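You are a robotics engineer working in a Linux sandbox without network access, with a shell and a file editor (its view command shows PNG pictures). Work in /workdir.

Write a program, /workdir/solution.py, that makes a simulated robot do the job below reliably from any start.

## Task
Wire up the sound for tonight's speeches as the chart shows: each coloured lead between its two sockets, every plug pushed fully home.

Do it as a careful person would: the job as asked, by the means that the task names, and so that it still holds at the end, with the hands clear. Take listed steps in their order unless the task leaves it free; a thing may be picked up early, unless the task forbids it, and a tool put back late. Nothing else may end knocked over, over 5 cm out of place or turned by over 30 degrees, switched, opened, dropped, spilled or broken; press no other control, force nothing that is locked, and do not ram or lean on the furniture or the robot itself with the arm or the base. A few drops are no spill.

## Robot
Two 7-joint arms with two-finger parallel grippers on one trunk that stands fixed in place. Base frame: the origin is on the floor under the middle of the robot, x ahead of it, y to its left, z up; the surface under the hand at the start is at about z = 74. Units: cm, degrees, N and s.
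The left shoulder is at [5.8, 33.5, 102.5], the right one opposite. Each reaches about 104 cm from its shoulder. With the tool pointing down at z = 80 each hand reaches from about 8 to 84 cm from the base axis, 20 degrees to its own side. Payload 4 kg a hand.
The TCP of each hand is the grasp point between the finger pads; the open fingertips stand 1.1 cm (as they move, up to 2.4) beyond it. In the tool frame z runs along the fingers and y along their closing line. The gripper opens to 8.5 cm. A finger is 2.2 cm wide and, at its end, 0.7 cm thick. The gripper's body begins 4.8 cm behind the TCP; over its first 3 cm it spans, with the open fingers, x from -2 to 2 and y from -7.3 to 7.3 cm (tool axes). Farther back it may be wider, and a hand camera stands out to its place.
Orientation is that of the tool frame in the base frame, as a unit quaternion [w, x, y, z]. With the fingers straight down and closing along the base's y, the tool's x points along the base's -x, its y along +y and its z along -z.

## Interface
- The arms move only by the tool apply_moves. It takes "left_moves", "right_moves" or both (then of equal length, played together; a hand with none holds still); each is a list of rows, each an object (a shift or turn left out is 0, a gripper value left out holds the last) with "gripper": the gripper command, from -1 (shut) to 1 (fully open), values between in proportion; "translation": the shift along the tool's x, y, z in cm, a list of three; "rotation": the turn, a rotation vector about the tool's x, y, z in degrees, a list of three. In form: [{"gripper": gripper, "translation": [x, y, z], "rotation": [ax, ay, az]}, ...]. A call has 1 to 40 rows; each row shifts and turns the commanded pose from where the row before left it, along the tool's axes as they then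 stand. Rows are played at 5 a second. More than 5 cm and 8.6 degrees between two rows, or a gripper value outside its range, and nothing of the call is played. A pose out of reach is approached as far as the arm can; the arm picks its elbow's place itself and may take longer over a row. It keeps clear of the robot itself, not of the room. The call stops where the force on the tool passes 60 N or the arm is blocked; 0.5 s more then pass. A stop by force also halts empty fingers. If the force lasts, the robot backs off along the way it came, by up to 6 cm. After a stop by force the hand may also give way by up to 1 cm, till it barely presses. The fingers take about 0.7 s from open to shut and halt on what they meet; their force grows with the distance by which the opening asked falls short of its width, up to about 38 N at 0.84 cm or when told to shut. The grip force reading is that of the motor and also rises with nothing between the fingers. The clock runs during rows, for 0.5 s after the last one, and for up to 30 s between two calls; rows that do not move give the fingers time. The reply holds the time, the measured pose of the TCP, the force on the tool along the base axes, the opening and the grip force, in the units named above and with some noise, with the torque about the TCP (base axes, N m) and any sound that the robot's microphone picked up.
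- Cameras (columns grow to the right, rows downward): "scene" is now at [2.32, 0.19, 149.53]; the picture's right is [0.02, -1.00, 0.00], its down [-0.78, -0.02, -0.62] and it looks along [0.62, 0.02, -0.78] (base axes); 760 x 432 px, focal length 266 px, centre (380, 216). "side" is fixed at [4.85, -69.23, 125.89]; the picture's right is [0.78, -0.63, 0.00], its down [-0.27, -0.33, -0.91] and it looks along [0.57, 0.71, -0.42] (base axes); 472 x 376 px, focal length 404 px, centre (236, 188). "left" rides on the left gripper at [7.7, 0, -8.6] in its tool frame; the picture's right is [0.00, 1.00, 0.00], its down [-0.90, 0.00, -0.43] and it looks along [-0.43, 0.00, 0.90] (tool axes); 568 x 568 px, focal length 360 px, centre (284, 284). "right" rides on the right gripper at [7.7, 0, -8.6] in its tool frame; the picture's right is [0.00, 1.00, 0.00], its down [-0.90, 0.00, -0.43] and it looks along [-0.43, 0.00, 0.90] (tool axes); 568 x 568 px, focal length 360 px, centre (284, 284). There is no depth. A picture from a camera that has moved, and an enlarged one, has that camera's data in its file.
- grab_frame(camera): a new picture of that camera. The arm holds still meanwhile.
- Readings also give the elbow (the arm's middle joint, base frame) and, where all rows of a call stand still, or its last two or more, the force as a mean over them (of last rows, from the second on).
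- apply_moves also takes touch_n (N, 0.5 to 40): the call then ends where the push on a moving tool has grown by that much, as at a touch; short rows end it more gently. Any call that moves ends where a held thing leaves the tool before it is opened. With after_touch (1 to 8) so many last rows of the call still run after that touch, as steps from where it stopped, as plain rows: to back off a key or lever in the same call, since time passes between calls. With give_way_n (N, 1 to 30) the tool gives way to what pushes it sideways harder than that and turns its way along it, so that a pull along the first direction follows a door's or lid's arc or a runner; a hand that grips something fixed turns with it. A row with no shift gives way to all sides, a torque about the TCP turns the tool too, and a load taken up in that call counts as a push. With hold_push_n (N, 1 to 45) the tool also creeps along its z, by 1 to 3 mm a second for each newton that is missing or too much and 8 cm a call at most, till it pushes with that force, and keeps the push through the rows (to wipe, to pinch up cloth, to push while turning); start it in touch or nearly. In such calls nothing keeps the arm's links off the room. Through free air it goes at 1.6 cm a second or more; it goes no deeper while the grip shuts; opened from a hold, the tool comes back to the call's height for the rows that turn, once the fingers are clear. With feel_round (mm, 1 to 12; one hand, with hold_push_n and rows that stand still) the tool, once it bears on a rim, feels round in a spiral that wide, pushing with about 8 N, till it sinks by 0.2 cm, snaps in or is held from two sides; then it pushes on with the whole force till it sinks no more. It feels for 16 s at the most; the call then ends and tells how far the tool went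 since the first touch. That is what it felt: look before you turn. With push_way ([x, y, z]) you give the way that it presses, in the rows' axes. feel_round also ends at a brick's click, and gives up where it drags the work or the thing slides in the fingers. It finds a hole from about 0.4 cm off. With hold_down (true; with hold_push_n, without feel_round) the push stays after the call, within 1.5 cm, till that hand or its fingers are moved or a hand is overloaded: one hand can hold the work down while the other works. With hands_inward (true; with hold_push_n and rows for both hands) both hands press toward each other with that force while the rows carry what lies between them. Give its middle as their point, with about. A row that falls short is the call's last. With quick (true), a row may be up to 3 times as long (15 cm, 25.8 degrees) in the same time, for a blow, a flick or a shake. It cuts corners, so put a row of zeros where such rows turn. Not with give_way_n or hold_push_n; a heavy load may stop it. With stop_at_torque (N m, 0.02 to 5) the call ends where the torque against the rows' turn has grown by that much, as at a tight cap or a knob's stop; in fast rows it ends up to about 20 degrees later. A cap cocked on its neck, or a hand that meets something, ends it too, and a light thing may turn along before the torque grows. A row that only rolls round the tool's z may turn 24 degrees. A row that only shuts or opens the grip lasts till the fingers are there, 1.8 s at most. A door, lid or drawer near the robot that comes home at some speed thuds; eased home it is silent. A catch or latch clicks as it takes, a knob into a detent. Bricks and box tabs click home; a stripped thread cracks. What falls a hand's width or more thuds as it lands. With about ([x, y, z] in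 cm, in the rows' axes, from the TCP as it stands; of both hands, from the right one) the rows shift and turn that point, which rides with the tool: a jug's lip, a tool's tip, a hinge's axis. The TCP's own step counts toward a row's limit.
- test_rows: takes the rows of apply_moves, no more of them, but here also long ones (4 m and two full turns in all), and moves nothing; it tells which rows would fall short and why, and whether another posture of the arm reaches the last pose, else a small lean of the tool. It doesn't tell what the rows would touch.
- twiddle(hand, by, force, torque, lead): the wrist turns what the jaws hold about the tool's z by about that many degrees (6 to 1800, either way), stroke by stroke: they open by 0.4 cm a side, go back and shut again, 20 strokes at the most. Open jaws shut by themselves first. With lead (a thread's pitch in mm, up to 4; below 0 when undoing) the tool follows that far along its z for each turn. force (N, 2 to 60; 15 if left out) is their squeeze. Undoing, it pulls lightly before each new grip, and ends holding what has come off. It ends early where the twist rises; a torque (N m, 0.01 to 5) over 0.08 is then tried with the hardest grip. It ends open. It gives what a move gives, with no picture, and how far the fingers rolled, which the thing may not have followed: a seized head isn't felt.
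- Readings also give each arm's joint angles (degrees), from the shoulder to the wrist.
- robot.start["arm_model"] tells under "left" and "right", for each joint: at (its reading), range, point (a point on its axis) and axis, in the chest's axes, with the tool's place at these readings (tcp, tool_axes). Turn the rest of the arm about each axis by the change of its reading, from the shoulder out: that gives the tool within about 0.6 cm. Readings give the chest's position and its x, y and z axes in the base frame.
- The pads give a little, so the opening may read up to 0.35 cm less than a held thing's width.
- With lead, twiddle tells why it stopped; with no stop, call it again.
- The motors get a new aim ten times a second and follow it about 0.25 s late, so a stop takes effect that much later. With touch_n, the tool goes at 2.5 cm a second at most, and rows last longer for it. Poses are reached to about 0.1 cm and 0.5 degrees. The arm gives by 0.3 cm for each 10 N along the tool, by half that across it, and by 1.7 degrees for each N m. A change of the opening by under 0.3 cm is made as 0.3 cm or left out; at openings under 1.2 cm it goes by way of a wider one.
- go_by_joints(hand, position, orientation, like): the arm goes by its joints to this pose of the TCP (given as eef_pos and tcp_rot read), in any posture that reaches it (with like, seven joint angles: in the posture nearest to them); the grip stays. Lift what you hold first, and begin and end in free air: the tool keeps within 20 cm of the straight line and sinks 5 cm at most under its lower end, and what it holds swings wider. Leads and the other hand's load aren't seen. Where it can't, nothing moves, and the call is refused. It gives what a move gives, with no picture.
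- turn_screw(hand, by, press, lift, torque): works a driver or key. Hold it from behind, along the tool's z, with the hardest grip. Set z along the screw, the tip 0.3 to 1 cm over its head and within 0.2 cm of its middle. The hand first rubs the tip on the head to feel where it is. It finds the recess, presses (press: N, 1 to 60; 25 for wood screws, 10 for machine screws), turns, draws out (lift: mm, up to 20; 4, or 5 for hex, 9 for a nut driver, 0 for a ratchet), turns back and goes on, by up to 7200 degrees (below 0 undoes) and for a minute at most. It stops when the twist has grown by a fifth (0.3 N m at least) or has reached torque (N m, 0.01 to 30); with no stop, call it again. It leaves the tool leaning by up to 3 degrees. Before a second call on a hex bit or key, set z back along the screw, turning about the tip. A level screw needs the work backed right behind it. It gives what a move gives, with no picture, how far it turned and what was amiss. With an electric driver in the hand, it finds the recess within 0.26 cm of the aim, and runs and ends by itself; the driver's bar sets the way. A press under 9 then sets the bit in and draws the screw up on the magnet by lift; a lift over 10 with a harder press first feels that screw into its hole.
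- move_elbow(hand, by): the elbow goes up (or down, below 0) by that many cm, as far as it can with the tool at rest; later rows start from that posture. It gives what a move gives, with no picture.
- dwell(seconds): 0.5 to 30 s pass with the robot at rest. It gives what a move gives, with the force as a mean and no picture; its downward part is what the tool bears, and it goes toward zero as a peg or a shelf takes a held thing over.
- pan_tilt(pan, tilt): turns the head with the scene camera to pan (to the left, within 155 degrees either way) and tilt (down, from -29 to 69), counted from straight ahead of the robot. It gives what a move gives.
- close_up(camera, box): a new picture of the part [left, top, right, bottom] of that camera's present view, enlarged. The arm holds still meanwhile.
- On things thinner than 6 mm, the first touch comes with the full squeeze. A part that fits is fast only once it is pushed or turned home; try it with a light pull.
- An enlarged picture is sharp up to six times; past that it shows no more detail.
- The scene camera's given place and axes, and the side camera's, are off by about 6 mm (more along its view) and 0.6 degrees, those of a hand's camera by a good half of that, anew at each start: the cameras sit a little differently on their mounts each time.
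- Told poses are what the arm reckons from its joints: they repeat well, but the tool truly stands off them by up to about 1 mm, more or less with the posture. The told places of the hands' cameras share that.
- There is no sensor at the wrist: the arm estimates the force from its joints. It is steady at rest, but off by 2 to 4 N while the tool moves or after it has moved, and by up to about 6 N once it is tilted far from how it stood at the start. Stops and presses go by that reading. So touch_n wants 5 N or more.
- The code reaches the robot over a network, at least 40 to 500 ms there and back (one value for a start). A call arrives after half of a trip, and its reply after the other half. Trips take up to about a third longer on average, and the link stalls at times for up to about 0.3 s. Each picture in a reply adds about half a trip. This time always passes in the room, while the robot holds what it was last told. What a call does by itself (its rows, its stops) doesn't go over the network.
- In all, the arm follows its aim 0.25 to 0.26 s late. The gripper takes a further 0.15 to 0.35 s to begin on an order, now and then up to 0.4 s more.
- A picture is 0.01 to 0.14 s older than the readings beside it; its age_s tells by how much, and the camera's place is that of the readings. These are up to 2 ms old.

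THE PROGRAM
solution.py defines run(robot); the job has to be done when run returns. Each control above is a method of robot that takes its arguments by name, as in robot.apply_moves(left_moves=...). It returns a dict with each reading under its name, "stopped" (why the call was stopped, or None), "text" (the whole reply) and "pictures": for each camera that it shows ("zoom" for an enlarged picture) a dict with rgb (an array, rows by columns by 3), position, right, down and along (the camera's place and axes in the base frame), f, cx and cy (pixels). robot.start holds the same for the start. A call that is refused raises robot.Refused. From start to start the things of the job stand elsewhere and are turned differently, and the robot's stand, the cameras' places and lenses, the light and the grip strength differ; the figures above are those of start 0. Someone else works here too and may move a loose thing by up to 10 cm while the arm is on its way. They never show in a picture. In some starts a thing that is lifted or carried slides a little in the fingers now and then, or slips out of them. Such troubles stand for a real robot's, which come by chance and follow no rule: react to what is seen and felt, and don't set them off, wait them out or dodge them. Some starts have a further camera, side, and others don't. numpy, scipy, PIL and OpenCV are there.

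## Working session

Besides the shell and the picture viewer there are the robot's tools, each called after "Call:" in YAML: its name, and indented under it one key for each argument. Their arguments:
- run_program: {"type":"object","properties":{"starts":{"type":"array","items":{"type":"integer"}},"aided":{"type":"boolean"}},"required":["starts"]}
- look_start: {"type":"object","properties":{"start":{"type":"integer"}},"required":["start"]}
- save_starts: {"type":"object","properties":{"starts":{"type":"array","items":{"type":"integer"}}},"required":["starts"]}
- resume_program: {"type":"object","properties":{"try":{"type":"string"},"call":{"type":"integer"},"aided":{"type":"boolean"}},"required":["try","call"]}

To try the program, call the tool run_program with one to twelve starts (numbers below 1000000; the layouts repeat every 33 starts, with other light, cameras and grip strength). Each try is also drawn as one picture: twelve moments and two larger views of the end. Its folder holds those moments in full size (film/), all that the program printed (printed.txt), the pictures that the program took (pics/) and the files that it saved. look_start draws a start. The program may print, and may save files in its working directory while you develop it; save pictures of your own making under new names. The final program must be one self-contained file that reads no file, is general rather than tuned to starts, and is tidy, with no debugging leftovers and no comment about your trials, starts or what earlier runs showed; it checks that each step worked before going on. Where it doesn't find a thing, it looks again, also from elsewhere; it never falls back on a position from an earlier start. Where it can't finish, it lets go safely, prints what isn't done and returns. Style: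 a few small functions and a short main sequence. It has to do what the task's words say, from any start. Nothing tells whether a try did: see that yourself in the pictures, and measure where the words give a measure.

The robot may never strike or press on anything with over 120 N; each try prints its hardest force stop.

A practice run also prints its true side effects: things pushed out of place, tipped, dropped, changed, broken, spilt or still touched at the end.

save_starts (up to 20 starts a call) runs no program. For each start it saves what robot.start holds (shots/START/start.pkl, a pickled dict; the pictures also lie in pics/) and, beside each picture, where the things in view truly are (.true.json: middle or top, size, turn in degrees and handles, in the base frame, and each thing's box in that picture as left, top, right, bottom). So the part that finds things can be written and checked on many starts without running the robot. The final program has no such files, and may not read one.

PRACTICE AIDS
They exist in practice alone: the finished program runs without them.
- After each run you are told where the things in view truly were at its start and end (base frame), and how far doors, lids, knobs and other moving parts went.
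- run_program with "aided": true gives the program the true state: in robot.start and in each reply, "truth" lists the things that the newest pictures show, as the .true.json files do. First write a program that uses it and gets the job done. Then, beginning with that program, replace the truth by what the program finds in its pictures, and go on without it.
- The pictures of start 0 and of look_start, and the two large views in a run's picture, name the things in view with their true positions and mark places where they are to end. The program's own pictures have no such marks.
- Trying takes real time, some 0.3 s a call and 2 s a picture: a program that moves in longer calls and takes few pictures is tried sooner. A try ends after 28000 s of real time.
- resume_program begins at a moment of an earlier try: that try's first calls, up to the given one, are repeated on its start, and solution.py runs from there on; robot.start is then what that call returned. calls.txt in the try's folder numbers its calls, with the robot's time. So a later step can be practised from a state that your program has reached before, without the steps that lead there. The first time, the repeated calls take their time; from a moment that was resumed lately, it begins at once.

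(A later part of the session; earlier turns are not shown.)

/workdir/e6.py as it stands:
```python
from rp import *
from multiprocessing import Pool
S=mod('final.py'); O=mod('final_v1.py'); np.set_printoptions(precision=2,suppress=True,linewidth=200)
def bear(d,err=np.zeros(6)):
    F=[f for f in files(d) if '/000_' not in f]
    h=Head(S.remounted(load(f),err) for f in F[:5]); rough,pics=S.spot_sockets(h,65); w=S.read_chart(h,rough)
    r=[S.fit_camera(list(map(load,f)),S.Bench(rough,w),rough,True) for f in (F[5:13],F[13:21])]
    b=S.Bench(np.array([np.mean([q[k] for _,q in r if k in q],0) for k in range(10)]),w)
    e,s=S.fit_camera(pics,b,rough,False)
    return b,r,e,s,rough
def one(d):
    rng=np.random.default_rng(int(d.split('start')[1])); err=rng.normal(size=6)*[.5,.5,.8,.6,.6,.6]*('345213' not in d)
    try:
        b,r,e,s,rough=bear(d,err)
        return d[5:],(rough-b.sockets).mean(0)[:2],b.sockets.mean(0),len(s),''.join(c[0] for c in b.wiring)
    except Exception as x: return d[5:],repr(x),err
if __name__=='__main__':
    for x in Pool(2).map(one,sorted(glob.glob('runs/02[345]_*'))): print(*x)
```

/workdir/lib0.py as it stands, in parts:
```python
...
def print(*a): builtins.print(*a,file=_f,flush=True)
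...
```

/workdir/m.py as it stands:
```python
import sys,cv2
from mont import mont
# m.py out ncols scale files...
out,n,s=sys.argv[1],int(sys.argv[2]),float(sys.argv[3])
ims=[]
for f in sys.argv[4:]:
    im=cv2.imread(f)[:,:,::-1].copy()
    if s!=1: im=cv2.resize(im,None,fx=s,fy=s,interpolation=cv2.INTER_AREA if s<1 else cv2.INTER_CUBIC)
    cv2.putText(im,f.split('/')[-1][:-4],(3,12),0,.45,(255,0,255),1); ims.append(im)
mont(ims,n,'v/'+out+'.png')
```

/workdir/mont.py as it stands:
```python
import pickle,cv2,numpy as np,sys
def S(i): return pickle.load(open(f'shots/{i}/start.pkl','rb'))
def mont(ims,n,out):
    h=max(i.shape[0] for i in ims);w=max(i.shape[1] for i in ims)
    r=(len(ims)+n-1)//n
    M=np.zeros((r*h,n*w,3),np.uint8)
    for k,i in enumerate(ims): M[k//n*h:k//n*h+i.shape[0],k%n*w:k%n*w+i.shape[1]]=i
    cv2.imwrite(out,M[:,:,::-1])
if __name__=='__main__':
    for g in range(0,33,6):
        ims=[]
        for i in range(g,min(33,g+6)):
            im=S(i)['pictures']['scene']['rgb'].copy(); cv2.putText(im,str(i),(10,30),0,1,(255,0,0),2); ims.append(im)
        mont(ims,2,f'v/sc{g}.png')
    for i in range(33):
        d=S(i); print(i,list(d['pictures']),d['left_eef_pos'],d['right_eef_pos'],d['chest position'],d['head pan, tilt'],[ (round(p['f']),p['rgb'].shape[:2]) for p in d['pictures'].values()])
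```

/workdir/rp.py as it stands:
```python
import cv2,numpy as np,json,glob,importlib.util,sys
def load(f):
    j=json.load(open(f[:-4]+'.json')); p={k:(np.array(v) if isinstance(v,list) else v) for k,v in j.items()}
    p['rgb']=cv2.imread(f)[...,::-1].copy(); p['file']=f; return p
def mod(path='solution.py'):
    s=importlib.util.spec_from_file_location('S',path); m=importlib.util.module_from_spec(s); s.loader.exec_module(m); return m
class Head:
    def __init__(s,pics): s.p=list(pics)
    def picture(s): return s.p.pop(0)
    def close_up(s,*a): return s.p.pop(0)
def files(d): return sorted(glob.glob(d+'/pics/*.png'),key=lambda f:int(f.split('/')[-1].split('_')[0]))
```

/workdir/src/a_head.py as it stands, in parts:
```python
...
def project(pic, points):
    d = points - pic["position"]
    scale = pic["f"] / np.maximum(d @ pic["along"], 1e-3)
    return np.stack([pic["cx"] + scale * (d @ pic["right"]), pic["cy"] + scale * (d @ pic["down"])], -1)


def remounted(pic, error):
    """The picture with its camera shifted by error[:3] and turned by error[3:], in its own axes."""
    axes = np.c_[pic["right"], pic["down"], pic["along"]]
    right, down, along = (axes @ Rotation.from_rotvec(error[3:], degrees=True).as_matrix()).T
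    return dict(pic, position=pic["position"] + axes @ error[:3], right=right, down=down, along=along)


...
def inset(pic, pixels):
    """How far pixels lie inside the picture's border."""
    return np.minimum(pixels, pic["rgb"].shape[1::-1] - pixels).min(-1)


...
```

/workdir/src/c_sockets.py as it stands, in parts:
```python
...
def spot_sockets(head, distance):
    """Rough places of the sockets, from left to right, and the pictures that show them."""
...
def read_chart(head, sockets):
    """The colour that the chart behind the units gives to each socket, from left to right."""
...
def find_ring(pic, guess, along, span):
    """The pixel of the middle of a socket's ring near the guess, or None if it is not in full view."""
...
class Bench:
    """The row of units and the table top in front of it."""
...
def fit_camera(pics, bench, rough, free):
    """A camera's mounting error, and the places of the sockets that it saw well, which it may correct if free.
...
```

View /workdir/v/a.png

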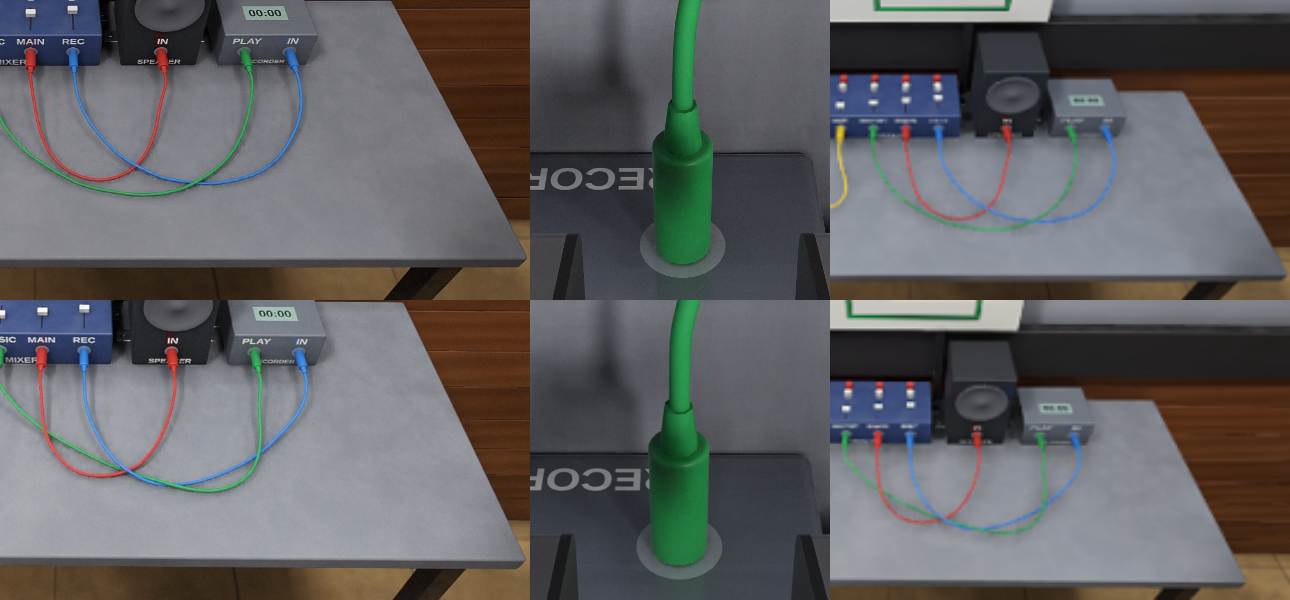

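Call:
run_program:
  starts: [100684,129866,634075,153136,117729,699194,163770,414505,834101,821794,499749,699829]
  aided: false

```text
start 100684: the program ran to its end; ended at 946 s after 608 calls; force stops 0; side effects: none; picture: runs/030_start100684/film.png
truly, at the start (base frame, cm): white lead middle [60.1, 2.1, 74.3]; white plug middle [56.3, 20.4, 74.6], turned -159.0 degrees; white plug middle [56.9, -16.4, 74.6], turned -18.0 degrees; yellow lead middle [53.0, -23.8, 74.3]; yellow plug middle [53.4, -3.5, 74.7], turned 179.0 degrees; yellow plug middle [53.2, -44.1, 74.7], turned 0.0 degrees; red lead middle [61.5, -15.3, 74.4]; red plug middle [53.4, 5.2, 74.7], turned 38.0 degrees; red plug middle [59.1, -37.7, 74.7], turned 166.0 degrees; green lead middle [49.9, -1.6, 74.2]; green plug middle [49.3, 28.9, 74.6], turned 2.0 degrees; green plug middle [50.8, -32.1, 74.6], turned -179.0 degrees; blue lead middle [39.7, -5.0, 74.3]; blue plug middle [39.1, 22.5, 74.6], turned -180.0 degrees; blue plug middle [40.0, -32.5, 74.6], turned 2.0 degrees
truly, at the end (base frame, cm): white lead middle [52.9, 21.4, 75.6]; white plug middle [63.0, 25.5, 77.2], turned 87.0 degrees; white plug middle [63.0, 15.0, 77.2], turned -92.0 degrees; yellow lead middle [52.9, 2.1, 75.6]; yellow plug middle [64.0, 8.0, 77.2], turned 88.0 degrees; yellow plug middle [64.0, -2.5, 77.2], turned -91.0 degrees; red lead middle [52.0, -23.3, 75.4]; red plug middle [64.0, -14.5, 77.2], turned -87.0 degrees; red plug middle [64.0, -33.0, 77.2], turned 91.0 degrees; green lead middle [50.3, -28.7, 75.2]; green plug middle [63.2, -8.5, 77.2], turned -90.0 degrees; green plug middle [63.2, -44.8, 77.2], turned -91.0 degrees; blue lead middle [51.1, -34.1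, 75.3]; blue plug middle [63.2, -20.5, 77.2], turned -89.0 degrees; blue plug middle [63.2, -51.2, 77.2], turned -98.0 degrees
All five leads are wired as the chart shows, every plug fully home.

start 129866: the program ran to its end; ended at 880 s after 594 calls; force stops 0; side effects: none; picture: runs/030_start129866/film.png
truly, at the start (base frame, cm): white lead middle [60.9, 11.3, 74.3]; white plug middle [61.9, 30.6, 74.6], turned 176.0 degrees; white plug middle [59.8, -7.9, 74.6], turned -2.0 degrees; yellow lead middle [55.1, 5.6, 74.3]; yellow plug middle [54.5, 25.9, 74.7], turned -178.0 degrees; yellow plug middle [56.2, -14.6, 74.7], turned 3.0 degrees; red lead middle [49.9, 19.0, 74.3]; red plug middle [51.0, 42.3, 74.7], turned 177.0 degrees; red plug middle [48.6, -4.3, 74.7], turned -2.0 degrees; green lead middle [42.2, 4.2, 74.3]; green plug middle [45.9, 34.4, 74.6], turned -1.0 degrees; green plug middle [38.5, -26.0, 74.6], turned 173.0 degrees; blue lead middle [43.0, 16.6, 74.3]; blue plug middle [44.7, 44.0, 74.6], turned 175.0 degrees; blue plug middle [41.0, -10.8, 74.6], turned -3.0 degrees
truly, at the end (base frame, cm): white lead middle [53.3, 38.5, 75.7]; white plug middle [63.0, 45.5, 77.2], turned 90.0 degrees; white plug middle [63.0, 35.0, 77.2], turned 90.0 degrees; yellow lead middle [52.8, 22.8, 75.6]; yellow plug middle [64.0, 28.0, 77.2], turned -89.0 degrees; yellow plug middle [64.0, 17.5, 77.2], turned -90.0 degrees; red lead middle [51.9, -3.6, 75.7]; red plug middle [64.0, 5.5, 77.2], turned 90.0 degrees; red plug middle [64.0, -13.0, 77.2], turned 90.0 degrees; green lead middle [49.9, -5.6, 75.1]; green plug middle [63.2, 11.5, 77.2], turned -99.0 degrees; green plug middle [63.2, -24.8, 77.2],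 turned 91.0 degrees; blue lead middle [50.6, -15.9, 75.4]; blue plug middle [63.2, -0.5, 77.2], turned -89.0 degrees; blue plug middle [63.2, -31.2, 77.2], turned -90.0 degrees
All five leads are wired as the chart shows, every plug fully home.

start 634075: the program ran to its end; ended at 1041 s after 584 calls; force stops 0; side effects: none; picture: runs/030_start634075/film.png
truly, at the start (base frame, cm): white lead middle [54.1, 24.1, 74.3]; white plug middle [56.4, 43.2, 74.6], turned 172.0 degrees; white plug middle [51.6, 5.0, 74.6], turned -6.0 degrees; yellow lead middle [45.4, -5.9, 74.3]; yellow plug middle [46.9, 14.4, 74.7], turned 176.0 degrees; yellow plug middle [44.1, -26.2, 74.7], turned -4.0 degrees; red lead middle [46.6, 16.8, 74.5]; red plug middle [47.1, 39.9, 74.7], turned 178.0 degrees; red plug middle [53.4, -4.4, 74.7], turned 37.0 degrees; green lead middle [38.8, -5.2, 74.2]; green plug middle [42.0, 25.1, 74.6], turned -5.0 degrees; green plug middle [35.9, -35.6, 74.6], turned 174.0 degrees; blue lead middle [34.2, 7.1, 74.3]; blue plug middle [32.7, 34.6, 74.6], turned -178.0 degrees; blue plug middle [35.4, -20.3, 74.6], turned 3.0 degrees
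truly, at the end (base frame, cm): white lead middle [47.9, 34.8, 75.6]; white plug middle [58.0, 40.5, 77.2], turned 88.0 degrees; white plug middle [58.0, 30.0, 77.2], turned -83.0 degrees; yellow lead middle [48.3, 15.8, 75.5]; yellow plug middle [59.0, 23.0, 77.2], turned 88.0 degrees; yellow plug middle [59.0, 12.5, 77.2], turned -91.0 degrees; red lead middle [46.8, -8.3, 75.6]; red plug middle [59.0, 0.5, 77.2], turned 90.0 degrees; red plug middle [59.0, -18.0, 77.2], turned 90.0 degrees; green lead middle [44.7, -11.9, 75.3]; green plug middle [58.2, 6.5, 77.2], turned -91.0 degrees; green plug middle [58.2, -29.8, 77.2], turned -95.0 degrees; blue lead middle [45.7, -21.0, 75.3]; blue plug middle [58.2, -5.5, 77.2], turned 81.0 degrees; blue plug middle [58.2, -36.2, 77.2], turned 92.0 degrees
All five leads are wired as the chart shows, every plug fully home.

start 153136: the program ran to its end; ended at 929 s after 596 calls; force stops 0; side effects: none; picture: runs/030_start153136/film.png
truly, at the start (base frame, cm): white lead middle [64.2, 0.0, 74.3]; white plug middle [64.9, 19.3, 74.6], turned 177.0 degrees; white plug middle [63.2, -19.2, 74.6], turned -2.0 degrees; yellow lead middle [59.4, -15.0, 74.3]; yellow plug middle [56.8, 5.1, 74.7], turned -172.0 degrees; yellow plug middle [62.5, -35.0, 74.7], turned 9.0 degrees; red lead middle [55.4, 2.5, 74.3]; red plug middle [57.7, 25.7, 74.7], turned 173.0 degrees; red plug middle [52.8, -20.6, 74.7], turned -6.0 degrees; green lead middle [51.4, -3.5, 74.2]; green plug middle [52.0, 27.0, 74.6], turned 0.0 degrees; green plug middle [51.2, -34.0, 74.6], turned 179.0 degrees; blue lead middle [45.9, 2.2, 74.3]; blue plug middle [44.6, 29.7, 74.6], turned -178.0 degrees; blue plug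 middle [46.9, -25.2, 74.6], turned 3.0 degrees
truly, at the end (base frame, cm): white lead middle [57.9, 25.0, 75.9]; white plug middle [68.0, 30.5, 77.2], turned 90.0 degrees; white plug middle [68.0, 20.0, 77.2], turned 90.0 degrees; yellow lead middle [57.9, 7.4, 75.7]; yellow plug middle [69.0, 13.0, 77.2], turned 90.0 degrees; yellow plug middle [69.0, 2.5, 77.2], turned 90.0 degrees; red lead middle [57.1, -19.6, 75.5]; red plug middle [69.0, -9.5, 77.2], turned -90.0 degrees; red plug middle [69.0, -28.0, 77.2], turned 92.0 degrees; green lead middle [55.3, -23.1, 75.4]; green plug middle [68.2, -3.5, 77.2], turned 90.0 degrees; green plug middle [68.2, -39.8, 77.2], turned 90.0 degrees; blue lead middle [55.6, -29.8, 75.4]; blue plug middle [68.2, -15.5, 77.2], turned -90.0 degrees; blue plug middle [68.2, -46.2, 77.2], turned -90.0 degrees
All five leads are wired as the chart shows, every plug fully home.

start 117729: the program ran to its end; ended at 896 s after 598 calls; force stops 0; side effects: none; picture: runs/030_start117729/film.png
truly, at the start (base frame, cm): white lead middle [61.9, 26.1, 74.3]; white plug middle [60.5, 45.3, 74.6], turned -177.0 degrees; white plug middle [63.0, 6.8, 74.6], turned 4.0 degrees; yellow lead middle [64.3, 3.9, 74.3]; yellow plug middle [65.5, 24.2, 74.7], turned 177.0 degrees; yellow plug middle [63.8, -16.4, 74.7], turned -2.0 degrees; red lead middle [53.4, 18.2, 74.4]; red plug middle [52.6, 41.4, 74.7], turned 0.0 degrees; red plug middle [50.9, -4.8, 74.7], turned 167.0 degrees; green lead middle [53.6, 1.2, 74.2]; green plug middle [50.0, 31.5, 74.6], turned 8.0 degrees; green plug middle [57.4, -29.0, 74.6], turned -174.0 degrees; blue lead middle [43.9, -1.1, 74.3]; blue plug middle [42.6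, 26.4, 74.6], turned -178.0 degrees; blue plug middle [44.9, -28.5, 74.6], turned 3.0 degrees
truly, at the end (base frame, cm): white lead middle [57.9, 41.2, 75.7]; white plug middle [68.0, 45.5, 77.2], turned -90.0 degrees; white plug middle [68.0, 35.0, 77.2], turned -90.0 degrees; yellow lead middle [57.8, 22.7, 75.6]; yellow plug middle [69.0, 28.0, 77.2], turned 87.0 degrees; yellow plug middle [69.0, 17.5, 77.2], turned -91.0 degrees; red lead middle [56.8, -3.7, 75.6]; red plug middle [69.0, 5.5, 77.2], turned -90.0 degrees; red plug middle [69.0, -13.0, 77.2], turned -90.0 degrees; green lead middle [54.8, -6.0, 75.2]; green plug middle [68.2, 11.5, 77.2], turned -82.0 degrees; green plug middle [68.2, -24.8, 77.2], turned -86.0 degrees; blue lead middle [55.7, -16.3, 75.4]; blue plug middle [68.2, -0.5, 77.2], turned -75.0 degrees; blue plug middle [68.2, -31.2, 77.2], turned 93.0 degrees
All five leads are wired as the chart shows, every plug fully home.

start 699194: the program ran to its end; ended at 1443 s after 866 calls; force stops 0; side effects: none; picture: runs/030_start699194/film.png
truly, at the start (base frame, cm): white lead middle [51.3, 21.8, 74.3]; white plug middle [50.3, 41.1, 74.6], turned -178.0 degrees; white plug middle [52.1, 2.6, 74.6], turned 3.0 degrees; yellow lead middle [50.3, -5.3, 74.3]; yellow plug middle [50.9, 15.0, 74.7], turned 179.0 degrees; yellow plug middle [50.0, -25.6, 74.7], turned 1.0 degrees; red lead middle [46.3, 8.3, 74.4]; red plug middle [45.4, 31.1, 74.7], turned 170.0 degrees; red plug middle [53.3, -13.8, 74.7], turned 21.0 degrees; green lead middle [46.4, -6.5, 74.3]; green plug middle [50.1, 23.5, 74.6], turned -7.0 degrees; green plug middle [45.5, -36.8, 74.6], turned 174.0 degrees; blue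 lead middle [43.1, 13.9, 74.3]; blue plug middle [42.8, 41.4, 74.6], turned 180.0 degrees; blue plug middle [43.1, -13.6, 74.6], turned 1.0 degrees
truly, at the end (base frame, cm): white lead middle [47.8, 34.5, 75.7]; white plug middle [58.0, 40.5, 77.2], turned -91.0 degrees; white plug middle [58.0, 30.0, 77.2], turned -97.0 degrees; yellow lead middle [49.2, 14.6, 75.9]; yellow plug middle [59.0, 23.0, 77.2], turned 89.0 degrees; yellow plug middle [59.0, 12.5, 77.2], turned -90.0 degrees; red lead middle [47.0, -9.8, 75.5]; red plug middle [59.0, 0.5, 77.2], turned -90.0 degrees; red plug middle [59.0, -18.0, 77.2], turned -90.0 degrees; green lead middle [45.0, -12.7, 75.3]; green plug middle [58.2, 6.5, 77.2], turned 90.0 degrees; green plug middle [58.2, -29.8, 77.2], turned 88.0 degrees; blue lead middle [45.7, -20.5, 75.5]; blue plug middle [58.2, -5.5, 77.2], turned -88.0 degrees; blue plug middle [58.2, -36.2, 77.2], turned 106.0 degrees
Setback: the white plug does not go fully home.
Setback: the white pin did not find its socket.
Setback: the white pin did not find its socket.
All five leads are wired as the chart shows, every plug fully home.

start 163770: the program ran to its end; ended at 959 s after 633 calls; force stops 0; side effects: none; picture: runs/030_start163770/film.png
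truly, at the start (base frame, cm): white lead middle [60.6, 12.0, 74.3]; white plug middle [59.2, 31.2, 74.6], turned -177.0 degrees; white plug middle [61.7, -7.3, 74.6], turned 4.0 degrees; yellow lead middle [58.0, -6.7, 74.3]; yellow plug middle [60.0, 13.5, 74.7], turned 176.0 degrees; yellow plug middle [57.7, -26.9, 74.7], turned -1.0 degrees; red lead middle [59.0, 0.7, 74.4]; red plug middle [54.6, 23.5, 74.7], turned -173.0 degrees; red plug middle [63.0, -22.2, 74.7], turned 11.0 degrees; green lead middle [51.4, 4.2, 74.2]; green plug middle [49.7, 34.7, 74.6], turned 4.0 degrees; green plug middle [53.3, -26.2, 74.6], turned -177.0 degrees; blue lead middle [44.6, -10.4, 74.3]; blue plug middle [45.8, 17.1, 74.6], turned 176.0 degrees; blue plug middle [43.0, -37.9, 74.6], turned -2.0 degrees
truly, at the end (base frame, cm): white lead middle [58.8, 32.8, 75.7]; white plug middle [68.0, 35.5, 77.2], turned 86.0 degrees; white plug middle [68.0, 25.0, 77.3], turned 24.0 degrees; yellow lead middle [58.0, 11.4, 75.6]; yellow plug middle [69.0, 18.0, 77.2], turned 82.0 degrees; yellow plug middle [69.0, 7.5, 77.2], turned -91.0 degrees; red lead middle [56.9, -13.0, 75.8]; red plug middle [69.0, -4.5, 77.2], turned 90.0 degrees; red plug middle [69.0, -23.0, 77.2], turned 90.0 degrees; green lead middle [54.9, -15.6, 75.1]; green plug middle [68.2, 1.5, 77.2], turned 89.0 degrees; green plug middle [68.2, -34.8, 77.2], turned 92.0 degrees; blue lead middle [55.7, -26.0, 75.4]; blue plug middle [68.2, -10.5, 77.2], turned 56.0 degrees; blue plug middle [68.2, -41.2, 77.2], turned 92.0 degrees
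All five leads are wired as the chart shows, every plug fully home.

start 414505: the program ran to its end; ended at 1013 s after 644 calls; force stops 0; side effects: none; picture: runs/030_start414505/film.png
truly, at the start (base frame, cm): white lead middle [60.2, 20.3, 74.3]; white plug middle [58.3, 39.4, 74.6], turned -175.0 degrees; white plug middle [62.0, 1.1, 74.6], turned 6.0 degrees; yellow lead middle [55.8, -9.0, 74.3]; yellow plug middle [56.6, 11.3, 74.7], turned 178.0 degrees; yellow plug middle [55.6, -29.3, 74.7], turned -1.0 degrees; red lead middle [60.7, 6.1, 74.4]; red plug middle [62.6, 29.2, 74.7], turned 173.0 degrees; red plug middle [61.0, -17.2, 74.7], turned 0.0 degrees; green lead middle [47.3, 0.6, 74.2]; green plug middle [50.6, 30.9, 74.6], turned -178.0 degrees; green plug middle [44.2, -29.7, 74.6], turned -5.0 degrees; blue lead middle [49.5, 12.0, 74.3]; blue plug middle [44.2, 38.9, 74.6], turned 9.0 degrees; blue plug middle [53.3, -15.2, 74.6], turned -171.0 degrees
truly, at the end (base frame, cm): white lead middle [58.1, 37.0, 75.6]; white plug middle [67.9, 40.5, 77.2], turned 83.0 degrees; white plug middle [68.0, 30.0, 77.2], turned 94.0 degrees; yellow lead middle [57.8, 17.7, 75.6]; yellow plug middle [69.0, 23.0, 77.2], turned 88.0 degrees; yellow plug middle [69.0, 12.5, 77.2], turned -92.0 degrees; red lead middle [58.5, -10.2, 75.3]; red plug middle [69.0, 0.5, 77.2], turned -89.0 degrees; red plug middle [69.0, -18.0, 77.2], turned 92.0 degrees; green lead middle [54.8, -12.1, 75.3]; green plug middle [68.2, 6.5, 77.2], turned -89.0 degrees; green plug middle [68.2, -29.8, 77.2], turned -122.0 degrees; blue lead middle [55.9, -21.7, 75.2]; blue plug middle [68.2, -5.5, 77.2], turned 89.0 degrees; blue plug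 middle [68.2, -36.2, 77.2], turned 91.0 degrees
All five leads are wired as the chart shows, every plug fully home.

start 834101: the program ran to its end; ended at 1425 s after 731 calls; force stops 0; side effects: none; picture: runs/030_start834101/film.png
truly, at the start (base frame, cm): white lead middle [62.9, 12.3, 74.3]; white plug middle [61.8, 31.5, 74.6], turned -177.0 degrees; white plug middle [63.9, -7.0, 74.6], turned -1.0 degrees; yellow lead middle [63.2, -8.1, 74.3]; yellow plug middle [65.1, 12.1, 74.7], turned 175.0 degrees; yellow plug middle [62.0, -28.4, 74.7], turned -4.0 degrees; red lead middle [58.0, -2.2, 74.3]; red plug middle [59.6, 21.1, 74.7], turned 175.0 degrees; red plug middle [56.1, -25.4, 74.7], turned -4.0 degrees; green lead middle [51.2, -4.0, 74.2]; green plug middle [51.6, 26.5, 74.6], turned 0.0 degrees; green plug middle [51.1, -34.5, 74.6], turned 179.0 degrees; blue lead middle [45.9, -7.6, 74.3]; blue plug middle [46.1, 19.9, 74.6], turned 179.0 degrees; blue plug middle [45.3, -35.1, 74.6], turned 0.0 degrees
truly, at the end (base frame, cm): white lead middle [58.3, 32.2, 75.6]; white plug middle [68.0, 35.5, 77.2], turned 86.0 degrees; white plug middle [68.0, 25.0, 77.2], turned 90.0 degrees; yellow lead middle [57.9, 12.7, 75.8]; yellow plug middle [69.0, 18.0, 77.2], turned 90.0 degrees; yellow plug middle [69.0, 7.5, 77.2], turned 90.0 degrees; red lead middle [56.8, -14.0, 75.5]; red plug middle [69.0, -4.5, 77.2], turned -90.0 degrees; red plug middle [69.0, -23.0, 77.2], turned -90.0 degrees; green lead middle [54.9, -17.5, 75.1]; green plug middle [68.2, 1.5, 77.2], turned -91.0 degrees; green plug middle [68.2, -34.8, 77.2], turned -96.0 degrees; blue lead middle [55.7, -25.6, 75.4]; blue plug middle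 [68.2, -10.5, 77.2], turned -88.0 degrees; blue plug middle [68.2, -41.2, 77.2], turned -93.0 degrees
Setback: something lies under the fingers.
All five leads are wired as the chart shows, every plug fully home.

start 821794: the program ran to its end; ended at 1207 s after 655 calls; force stops 0; side effects: none; picture: runs/030_start821794/film.png
truly, at the start (base frame, cm): white lead middle [46.2, 10.3, 74.5]; white plug middle [52.4, 28.5, 74.6], turned 160.0 degrees; white plug middle [42.1, -8.4, 74.6], turned -6.0 degrees; yellow lead middle [43.1, -2.2, 74.3]; yellow plug middle [42.2, 18.1, 74.7], turned -177.0 degrees; yellow plug middle [44.1, -22.5, 74.7], turned 1.0 degrees; red lead middle [51.7, 15.9, 74.3]; red plug middle [49.7, 39.2, 74.7], turned -177.0 degrees; red plug middle [53.4, -7.3, 74.7], turned 5.0 degrees; green lead middle [46.5, -0.5, 74.2]; green plug middle [47.2, 28.8, 74.6], turned -22.0 degrees; green plug middle [44.9, -30.1, 74.6], turned 164.0 degrees; blue lead middle [34.7, 0.6, 74.3]; blue plug middle [35.7, 28.1, 74.6], turned 177.0 degrees; blue plug middle [33.4, -26.9, 74.6], turned -2.0 degrees
truly, at the end (base frame, cm): white lead middle [47.9, 35.4, 75.8]; white plug middle [58.0, 40.5, 77.2], turned 90.0 degrees; white plug middle [58.0, 30.0, 77.2], turned 90.0 degrees; yellow lead middle [47.8, 17.5, 75.6]; yellow plug middle [59.0, 23.0, 77.2], turned -73.0 degrees; yellow plug middle [59.0, 12.5, 77.2], turned -92.0 degrees; red lead middle [46.9, -8.0, 75.5]; red plug middle [59.0, 0.5, 77.2], turned 89.0 degrees; red plug middle [59.0, -18.0, 77.2], turned 92.0 degrees; green lead middle [45.4, -13.8, 75.2]; green plug middle [58.2, 6.5, 77.2], turned 90.0 degrees; green plug middle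 [58.2, -29.8, 77.2], turned 93.0 degrees; blue lead middle [45.9, -19.4, 75.3]; blue plug middle [58.2, -5.5, 77.2], turned -69.0 degrees; blue plug middle [58.2, -36.2, 77.2], turned 92.0 degrees
Setback: something lies under the fingers.
All five leads are wired as the chart shows, every plug fully home.

start 499749: the program ran to its end; ended at 1024 s after 640 calls; force stops 0; side effects: none; picture: runs/030_start499749/film.png
truly, at the start (base frame, cm): white lead middle [61.3, 12.8, 74.3]; white plug middle [57.2, 31.6, 74.6], turned -161.0 degrees; white plug middle [65.1, -6.1, 74.6], turned 12.0 degrees; yellow lead middle [59.2, -0.2, 74.5]; yellow plug middle [54.3, 19.5, 74.7], turned 16.0 degrees; yellow plug middle [62.3, -20.2, 74.7], turned -171.0 degrees; red lead middle [51.6, 15.2, 74.3]; red plug middle [51.8, 38.5, 74.7], turned 179.0 degrees; red plug middle [51.2, -8.1, 74.7], turned 0.0 degrees; green lead middle [57.4, 10.5, 74.2]; green plug middle [58.8, 40.9, 74.6], turned -2.0 degrees; green plug middle [56.3, -20.0, 74.6], turned 177.0 degrees; blue lead middle [43.4, 15.3, 74.3]; blue plug middle [43.2, 42.8, 74.6], turned 180.0 degrees; blue plug middle [43.3, -12.2, 74.6], turned 1.0 degrees
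truly, at the end (base frame, cm): white lead middle [57.8, 35.4, 75.7]; white plug middle [68.0, 40.5, 77.2], turned 89.0 degrees; white plug middle [68.0, 30.0, 77.2], turned 90.0 degrees; yellow lead middle [57.8, 17.8, 75.8]; yellow plug middle [69.0, 23.0, 77.2], turned -90.0 degrees; yellow plug middle [69.0, 12.5, 77.2], turned -90.0 degrees; red lead middle [56.9, -8.5, 75.6]; red plug middle [69.0, 0.5, 77.2], turned -84.0 degrees; red plug middle [69.0, -18.0, 77.2], turned 91.0 degrees; green lead middle [55.3, -13.7, 75.2]; green plug middle [68.2, 6.5, 77.2], turned -84.0 degrees; green plug middle [68.2, -29.8, 77.2], turned -113.0 degrees; blue lead middle [55.8, -19.4, 75.4]; blue plug middle [68.2, -5.5, 77.2], turned -82.0 degrees; blue plug middle [68.2, -36.2, 77.2], turned 94.0 degrees
Setback: something lies under the fingers.
Setback: something lies under the fingers.
All five leads are wired as the chart shows, every plug fully home.

start 699829: the program ran to its end; ended at 905 s after 633 calls; force stops 0; side effects: none; picture: runs/030_start699829/film.png
truly, at the start (base frame, cm): white lead middle [59.6, 18.5, 74.3]; white plug middle [59.1, 37.7, 74.6], turned 2.0 degrees; white plug middle [59.1, -0.8, 74.6], turned 176.0 degrees; yellow lead middle [55.8, -2.7, 74.3]; yellow plug middle [56.8, 17.6, 74.7], turned 177.0 degrees; yellow plug middle [55.3, -23.0, 74.7], turned -2.0 degrees; red lead middle [55.0, 14.6, 74.3]; red plug middle [55.3, 37.9, 74.7], turned 179.0 degrees; red plug middle [54.5, -8.7, 74.7], turned 0.0 degrees; green lead middle [60.2, -5.7, 74.2]; green plug middle [65.9, 24.3, 74.6], turned -10.0 degrees; green plug middle [54.6, -35.7, 74.6], turned 169.0 degrees; blue lead middle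 [51.4, 12.6, 74.3]; blue plug middle [51.2, 40.1, 74.6], turned 180.0 degrees; blue plug middle [51.3, -14.9, 74.6], turned 1.0 degrees
truly, at the end (base frame, cm): white lead middle [58.1, 39.2, 75.6]; white plug middle [68.0, 45.5, 77.2], turned -87.0 degrees; white plug middle [68.0, 35.0, 77.2], turned -88.0 degrees; yellow lead middle [57.9, 22.0, 75.6]; yellow plug middle [69.0, 28.0, 77.2], turned 86.0 degrees; yellow plug middle [69.0, 17.5, 77.2], turned -90.0 degrees; red lead middle [57.0, -2.3, 75.5]; red plug middle [69.0, 5.5, 77.2], turned -89.0 degrees; red plug middle [69.0, -13.0, 77.2], turned -100.0 degrees; green lead middle [55.5, -8.9, 75.2]; green plug middle [68.2, 11.5, 77.2], turned -100.0 degrees; green plug middle [68.2, -24.8, 77.2], turned -94.0 degrees; blue lead middle [55.8, -14.9, 75.3]; blue plug middle [68.2, -0.5, 77.2], turned -89.0 degrees; blue plug middle [68.2, -31.2, 77.2], turned -114.0 degrees
All five leads are wired as the chart shows, every plug fully home.
```

```bash
cd /workdir; cat > e8.py <<'E'
from e6 import *
d='runs/030_start699194'
b,r,e,s,rough=bear(d); print(r[0][0]); print({k:v.round(2) for k,v in r[0][1].items()})
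out=[]
for f in files(d)[26:]:
    p=load(f)
    if 'zoom' in f and p['position'][2]<110 and p['position'][1]>28: out.append(f); print(f[-12:-9],p['position'].round(1),end='; ')
open('v/list','w').write(' '.join(out))
E
python3 e8.py; python3 m.py a 6 0.38 $(cat v/list)
```

```text
[-0.05  0.34  0.63  0.75 -0.3   0.36]
{0: array([59.97, 40.3 , 76.97]), 1: array([59.88, 29.72, 76.98]), 2: array([59.82, 22.68, 76.98]), 3: array([59.72, 12.18, 76.99]), 4: array([59.67,  6.17, 76.99]), 5: array([59.62,  0.14, 77.  ]), 6: array([59.57, -5.87, 77.  ])}
253 [41.  40.4 89.1]; 264 [41.2 40.4 89.1]; 274 [41.2 40.5 89. ]; 292 [45.6 40.4 90.2]; 303 [45.3 40.4 90.2]; 332 [45.3 40.5 90.2]; 358 [41.2 40.5 89.1]; 373 [41.4 40.8 89. ]; 385 [41.2 40.6 89.2]; 415 [41.2 40.4 89.1]; 425 [41.2 40.5 89.1]; 436 [41.2 40.5 89. ]; 466 [41.1 29.8 89.2]; 484 [45.2 29.8 90.2]; 503 [41.1 40.4 89. ]; 514 [41.5 40.7 89. ]; 525 [41.1 40.4 89.1]; 544 [45.4 40.4 90.2]; 875 [45.4 40.5 90.4]; 879 [45.2 30.  90.3]; 
```

View /workdir/v/a.png

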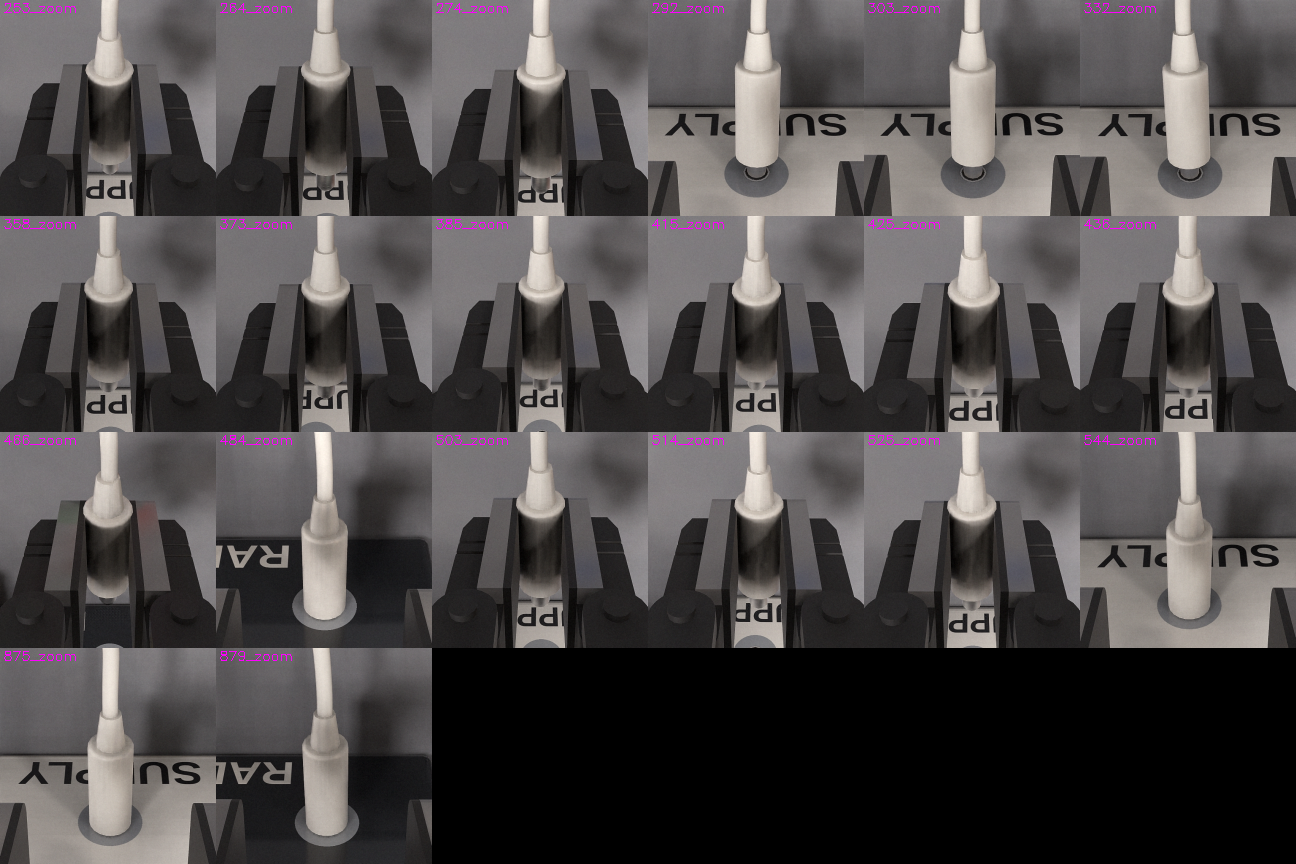

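```bash
cd /workdir; cat > e9.py <<'E'
from e6 import *
d=sys.argv[1]; F=[f for f in files(d) if '/000_' not in f]
h=Head(map(load,F[:5])); rough,pics=S.spot_sockets(h,65); w=S.read_chart(h,rough); print(rough[[0,9]])
L=list(map(load,F[5:13]))
for M in (O,S):
    fr=M.find_ring; cnt={}
    def f(pic,g,a,span):
        r=fr(pic,g,a,span); cnt.setdefault(span,{}).setdefault(pic['file'][-12:-9],[]).append('.x'[r is not None]); return r
    M.find_ring=f
    ls=M.least_squares
    def l(fn,x,**k):
        r=ls(fn,x,**k)
        if len(x)==20: print('  fit',r.nfev,r.status,round(r.cost,2),r.x[:10],np.median(abs(r.fun[:-20])).round(2),len(r.fun)//2-10)
        return r
    M.least_squares=l
    e,s=M.fit_camera(L,M.Bench(rough,w),*([rough] if M is S else []),True); print(e,s[0])
    for k,v in cnt.items(): print(k,{a:''.join(b) for a,b in v.items()})
E
python3 e9.py runs/030_start699194; python3 m.py a 4 0.5 $(ls runs/030_start699194/pics/*_left.png | sed -n 2,9p)
```

```text
[[ 61.86  42.16  77.2 ]
 [ 61.63 -36.22  77.2 ]]
  fit 9 2 2.09 [ 0.13  0.11  0.07 -0.08  0.04  0.03 -1.22 -0.81 -0.63  1.13] 0.09 15
  fit 9 2 4.55 [-0.07  0.19  0.29  0.01  0.    0.09 -1.61 -0.53 -0.33  0.9 ] 0.16 15
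  fit 10 2 2.21 [-0.12  0.12  0.67  0.32 -0.14  0.1  -2.02  0.46 -0.32  0.16] 0.1 29
  fit 5 2 4.41 [-0.07  0.27  0.69  0.66 -0.28  0.22 -2.05  0.61 -0.31  0.08] 0.19 29
  fit 5 2 4.55 [-0.05  0.24  0.7   0.61 -0.32  0.32 -2.12  0.84 -0.26 -0.11] 0.2 28
  fit 8 2 12.04 [-0.05  0.34  0.63  0.74 -0.3   0.36 -2.11  0.83 -0.2  -0.05] 0.44 28
[-0.05  0.34  0.63  0.74 -0.3   0.36] [59.97 40.3  76.97]
2.8 {'017': 'xx.', '021': 'xx', '024': 'x....', '028': '.....x', '032': 'xx..', '035': 'xxxx.', '039': '.xxx', '042': '.....'}
1.2 {'017': 'xxx', '021': 'xx', '024': 'xx...', '028': 'xxxxx.', '032': 'xxxx', '035': 'xxxxx', '039': '.xxx', '042': 'xxxxx'}
0.4 {'017': 'xxx', '021': 'xx', '024': 'xx...', '028': 'xxxxx.', '032': 'xxx', '035': 'xxxxx', '039': '.xxx', '042': 'xxxxx'}
  fit 8 2 1.37 [-0.07  0.14  0.33  0.06 -0.05  0.01 -2.06  0.45 -0.04  0.17] 0.08 29
  fit 5 2 2.29 [-0.11  0.12  0.69  0.35 -0.16  0.12 -2.03  0.5  -0.33  0.12] 0.11 29
  fit 4 2 2.05 [-0.12  0.12  0.64  0.28 -0.14  0.16 -2.06  0.58 -0.25  0.04] 0.08 28
  fit 5 2 3.75 [-0.06  0.23  0.7   0.58 -0.3   0.3  -2.11  0.82 -0.27 -0.09] 0.17 28
  fit 4 2 4.52 [-0.05  0.23  0.69  0.58 -0.32  0.31 -2.12  0.84 -0.26 -0.1 ] 0.21 27
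  fit 9 2 11.99 [-0.05  0.34  0.63  0.75 -0.3   0.36 -2.12  0.85 -0.2  -0.07] 0.46 27
[-0.05  0.34  0.63  0.75 -0.3   0.36] [59.97 40.3  76.97]
2.8 {'017': 'xx.xxx...', '021': 'xxxx...', '024': 'x....xx.........', '028': '.....xxxxxx......', '032': 'xx..xxxx....', '035': 'xxxx.xxxxx.....', '039': '.xxx.xxx.....', '042': '.....xxxxx......'}
1.2 {'017': 'xxx', '021': 'xx', '024': 'xx...', '028': 'xxxxx.', '032': 'xxx', '035': 'xxxxx', '039': '.xxx', '042': 'xxxxx'}
0.4 {'017': 'xxx', '021': 'xx', '024': 'xx...', '028': 'xxxx..', '032': 'xxx', '035': 'xxxxx', '039': '.xxx', '042': 'xxxxx'}
```

View /workdir/v/a.png

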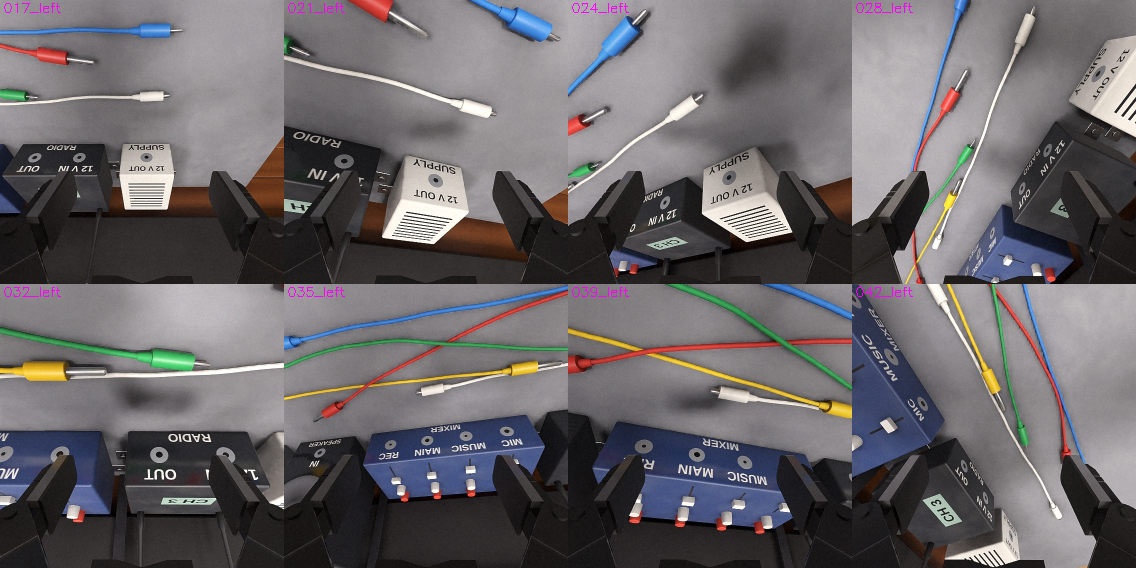

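```bash
cd /workdir; cat > e10.py <<'E'
from e6 import *
import pickle
def one(d):
  try:
    F=[f for f in files(d) if '/000_' not in f]
    h=Head(map(load,F[:5])); rough,pics=S.spot_sockets(h,65); w=list('wwyygrbrgb'); b=S.Bench(rough,w); out=[]
    for fs in (F[5:13],F[13:21]):
        L=list(map(load,fs)); e,s=S.fit_camera(L,b,rough,True); sg=[]
        for i,p in enumerate(L):
            v=S.remounted(p,e)
            for k,q in s.items():
                if S.inset(v,S.project(v,q))>15:
                    px=S.find_ring(v,q,b.along,.4)
                    if px is not None: sg.append((i,k,px))
        out.append(dict(e=e,s=s,sg=sg,pics=[{k:v for k,v in p.items() if k!='rgb'} for p in L]))
    return d,rough,out
  except Exception as x: return None
if __name__=='__main__':
    ds={d.split('start')[1]:d for d in sorted(glob.glob('runs/02[0-79]_*')+glob.glob('runs/030_*'))}
    pickle.dump([x for x in Pool(2).map(one,ds.values()) if x],open('cal.pkl','wb'))
E
python3 e10.py; cat > e11.py <<'E'
from e6 import *
import pickle
from scipy.optimize import least_squares
D=pickle.load(open('cal.pkl','rb')); print(len(D))
Y0=np.array([40.5,30,23,12.5,6.5,.5,-5.5,-18,-29.8,-36.2])
def fit(o,rough,sz,szs,sp,noise=.8):
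    def places(g):
        x,z=g[6:10].reshape(2,2)@[np.ones(10),rough[:,1]/100]
        return np.c_[x+rough[:,0].mean(),g[10:]+rough[:,1],z+77.2]
    def miss(g):
        at=places(g); V=[S.remounted(p,g[:6]) for p in o['pics']]
        return np.array([S.project(V[i],at[k])-px for i,k,px in o['sg']]).ravel()
    g=np.zeros(20); g[:6]=o['e']; g[6]=np.mean([v[0] for v in o['s'].values()])-rough[:,0].mean()
    for k,v in o['s'].items(): g[10+k]=v[1]-rough[k,1]
    sig=np.r_[[sp]*3,[.6]*3,3,3,sz,szs,[3]*10]
    for n in (2,noise): g=least_squares(lambda g:np.r_[miss(g)/n,g/sig],g,loss='cauchy').x
    return places(g),g,np.median(abs(miss(g)))
def trial(par):
    E=[];C=[];R=[]
    for d,rough,out in D:
        for o,k in zip(out,(0,9)):
            p,g,r=fit(o,rough,*par); q=p[k]; t=np.array([round((q[0]-59.5)/5)*5+59.5,round((q[1]-Y0[k])/5)*5+Y0[k],77.2])
            E.append(q-t); C.append(g[:6]); R.append(r)
            if '699194' in d and k==0: sp=(q-t,g[:6],round(r,2))
    E=np.array(E); return par,E.mean(0),E.std(0),np.sort(np.linalg.norm(E,axis=1))[-5:],np.std(C,0),np.percentile(R,[50,90,100]),'\n    ',*sp
if __name__=='__main__':
    for x in Pool(2).map(trial,[(3,3,.6),(.1,.3,.6),(.05,.15,.6),(.05,.15,.3)]): print(*x)
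E
python3 e11.py
```

```text
82
(3, 3, 0.6) [ 0.01  0.   -0.01] [0.08 0.07 0.06] [0.25 0.27 0.29 0.31 0.55] [0.22 0.2  0.41 0.21 0.2  0.22] [0.11 0.17 0.32] 
     [ 0.46 -0.2  -0.23] [-0.06  0.38  0.62  0.81 -0.28  0.37] 0.32
(0.1, 0.3, 0.6) [ 0.01  0.   -0.  ] [0.07 0.07 0.04] [0.22 0.22 0.27 0.29 0.52] [0.22 0.2  0.41 0.21 0.2  0.22] [0.11 0.18 0.35] 
     [ 0.46 -0.22 -0.08] [-0.09  0.48  0.52  0.84 -0.26  0.34] 0.27
(0.05, 0.15, 0.6) [ 0.01  0.   -0.  ] [0.07 0.07 0.02] [0.21 0.22 0.26 0.28 0.51] [0.22 0.2  0.41 0.21 0.2  0.22] [0.12 0.18 0.35] 
     [ 0.46 -0.23 -0.02] [-0.1   0.5   0.49  0.82 -0.25  0.32] 0.25
(0.05, 0.15, 0.3) [ 0.01  0.   -0.  ] [0.07 0.07 0.02] [0.22 0.22 0.26 0.28 0.51] [0.22 0.19 0.41 0.21 0.2  0.22] [0.12 0.18 0.35] 
     [ 0.46 -0.23 -0.02] [-0.08  0.48  0.49  0.79 -0.27  0.33] 0.24
```

```bash
cd /workdir; cat > e12.py <<'E'
from e11 import *
d,rough,out=[x for x in D if '699194' in x[0]][0]; o=out[0]
for i in range(8):
    p,g,r=fit(dict(o,sg=[s for s in o['sg'] if s[0]!=i]),rough,.1,.3,.6); print(i,p[0],p[5],g[:6],round(r,2),o['pics'][i]['age_s'],o['pics'][i]['position'])
T=np.c_[np.full(10,59.5),Y0,np.full(10,77.2)]
m=lambda e:np.array([S.project(S.remounted(o['pics'][i],e),T[k])-px for i,k,px in o['sg']])
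e=least_squares(lambda e:m(e).ravel(),np.zeros(6),loss='cauchy').x; print(e)
for i in range(8): print(i,*[v for v,s in zip(m(e),o['sg']) if s[0]==i])
E
python3 e12.py
```

```text
82
0 [59.96 40.29 77.03] [59.62  0.12 77.11] [-0.05  0.42  0.58  0.76 -0.36  0.25] 0.3 0.049 [37.66 39.94 95.7 ]
1 [59.97 40.3  77.16] [59.6   0.13 77.15] [-0.06  0.38  0.5   0.66 -0.29  0.37] 0.27 0.024 [42.37 32.98 90.01]
2 [59.98 40.31 77.  ] [59.62  0.13 77.07] [-0.07  0.42  0.58  0.83 -0.27  0.36] 0.32 0.021 [43.67 49.18 89.99]
3 [59.97 40.2  76.55] [59.63  0.06 76.61] [-0.15  0.03  0.94  0.69 -0.28  0.29] 0.27 0.027 [48.6  37.44 98.89]
4 [59.96 40.29 77.21] [59.62  0.12 77.19] [-0.11  0.41  0.46  0.65 -0.2   0.33] 0.22 0.046 [41.93 21.1  86.27]
5 [59.98 40.28 77.  ] [59.59  0.14 77.05] [-0.02  0.37  0.64  0.72 -0.38  0.41] 0.28 0.039 [37.69  4.02 95.73]
6 [59.97 40.28 77.06] [59.63  0.11 77.09] [-0.07  0.43  0.57  0.81 -0.29  0.38] 0.35 0.047 [41.87 -2.7  89.8 ]
7 [59.97 40.25 77.14] [59.62  0.11 77.2 ] [-0.07  0.61  0.54  1.05 -0.34  0.29] 0.3 0.041 [48.38  9.35 98.83]
[ 0.29  0.63  0.44  1.38 -0.3  -0.12]
0 [-1.83 -2.45] [-2.02 -2.46] [-2.03 -2.4 ]
1 [-0.37 -0.93] [-0.45 -1.96]
2 [-7.4  -4.23] [-6.8  -2.47]
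3 [-11.03  -4.  ] [-8.29 -3.31] [-7.3  -2.33] [-6.52 -0.58]
4 [0.41 0.21] [-0.05 -0.12] [0.15 0.18]
5 [ 0.25 -0.11] [0.1  0.07] [0.   0.26] [0.1  0.41]
6 [0.19 1.09] [0.07 0.82] [0.34 0.47]
7 [0.35 5.34] [-0.06  3.56] [-0.1   2.59] [0.74 2.12] [2.24 3.07]
```

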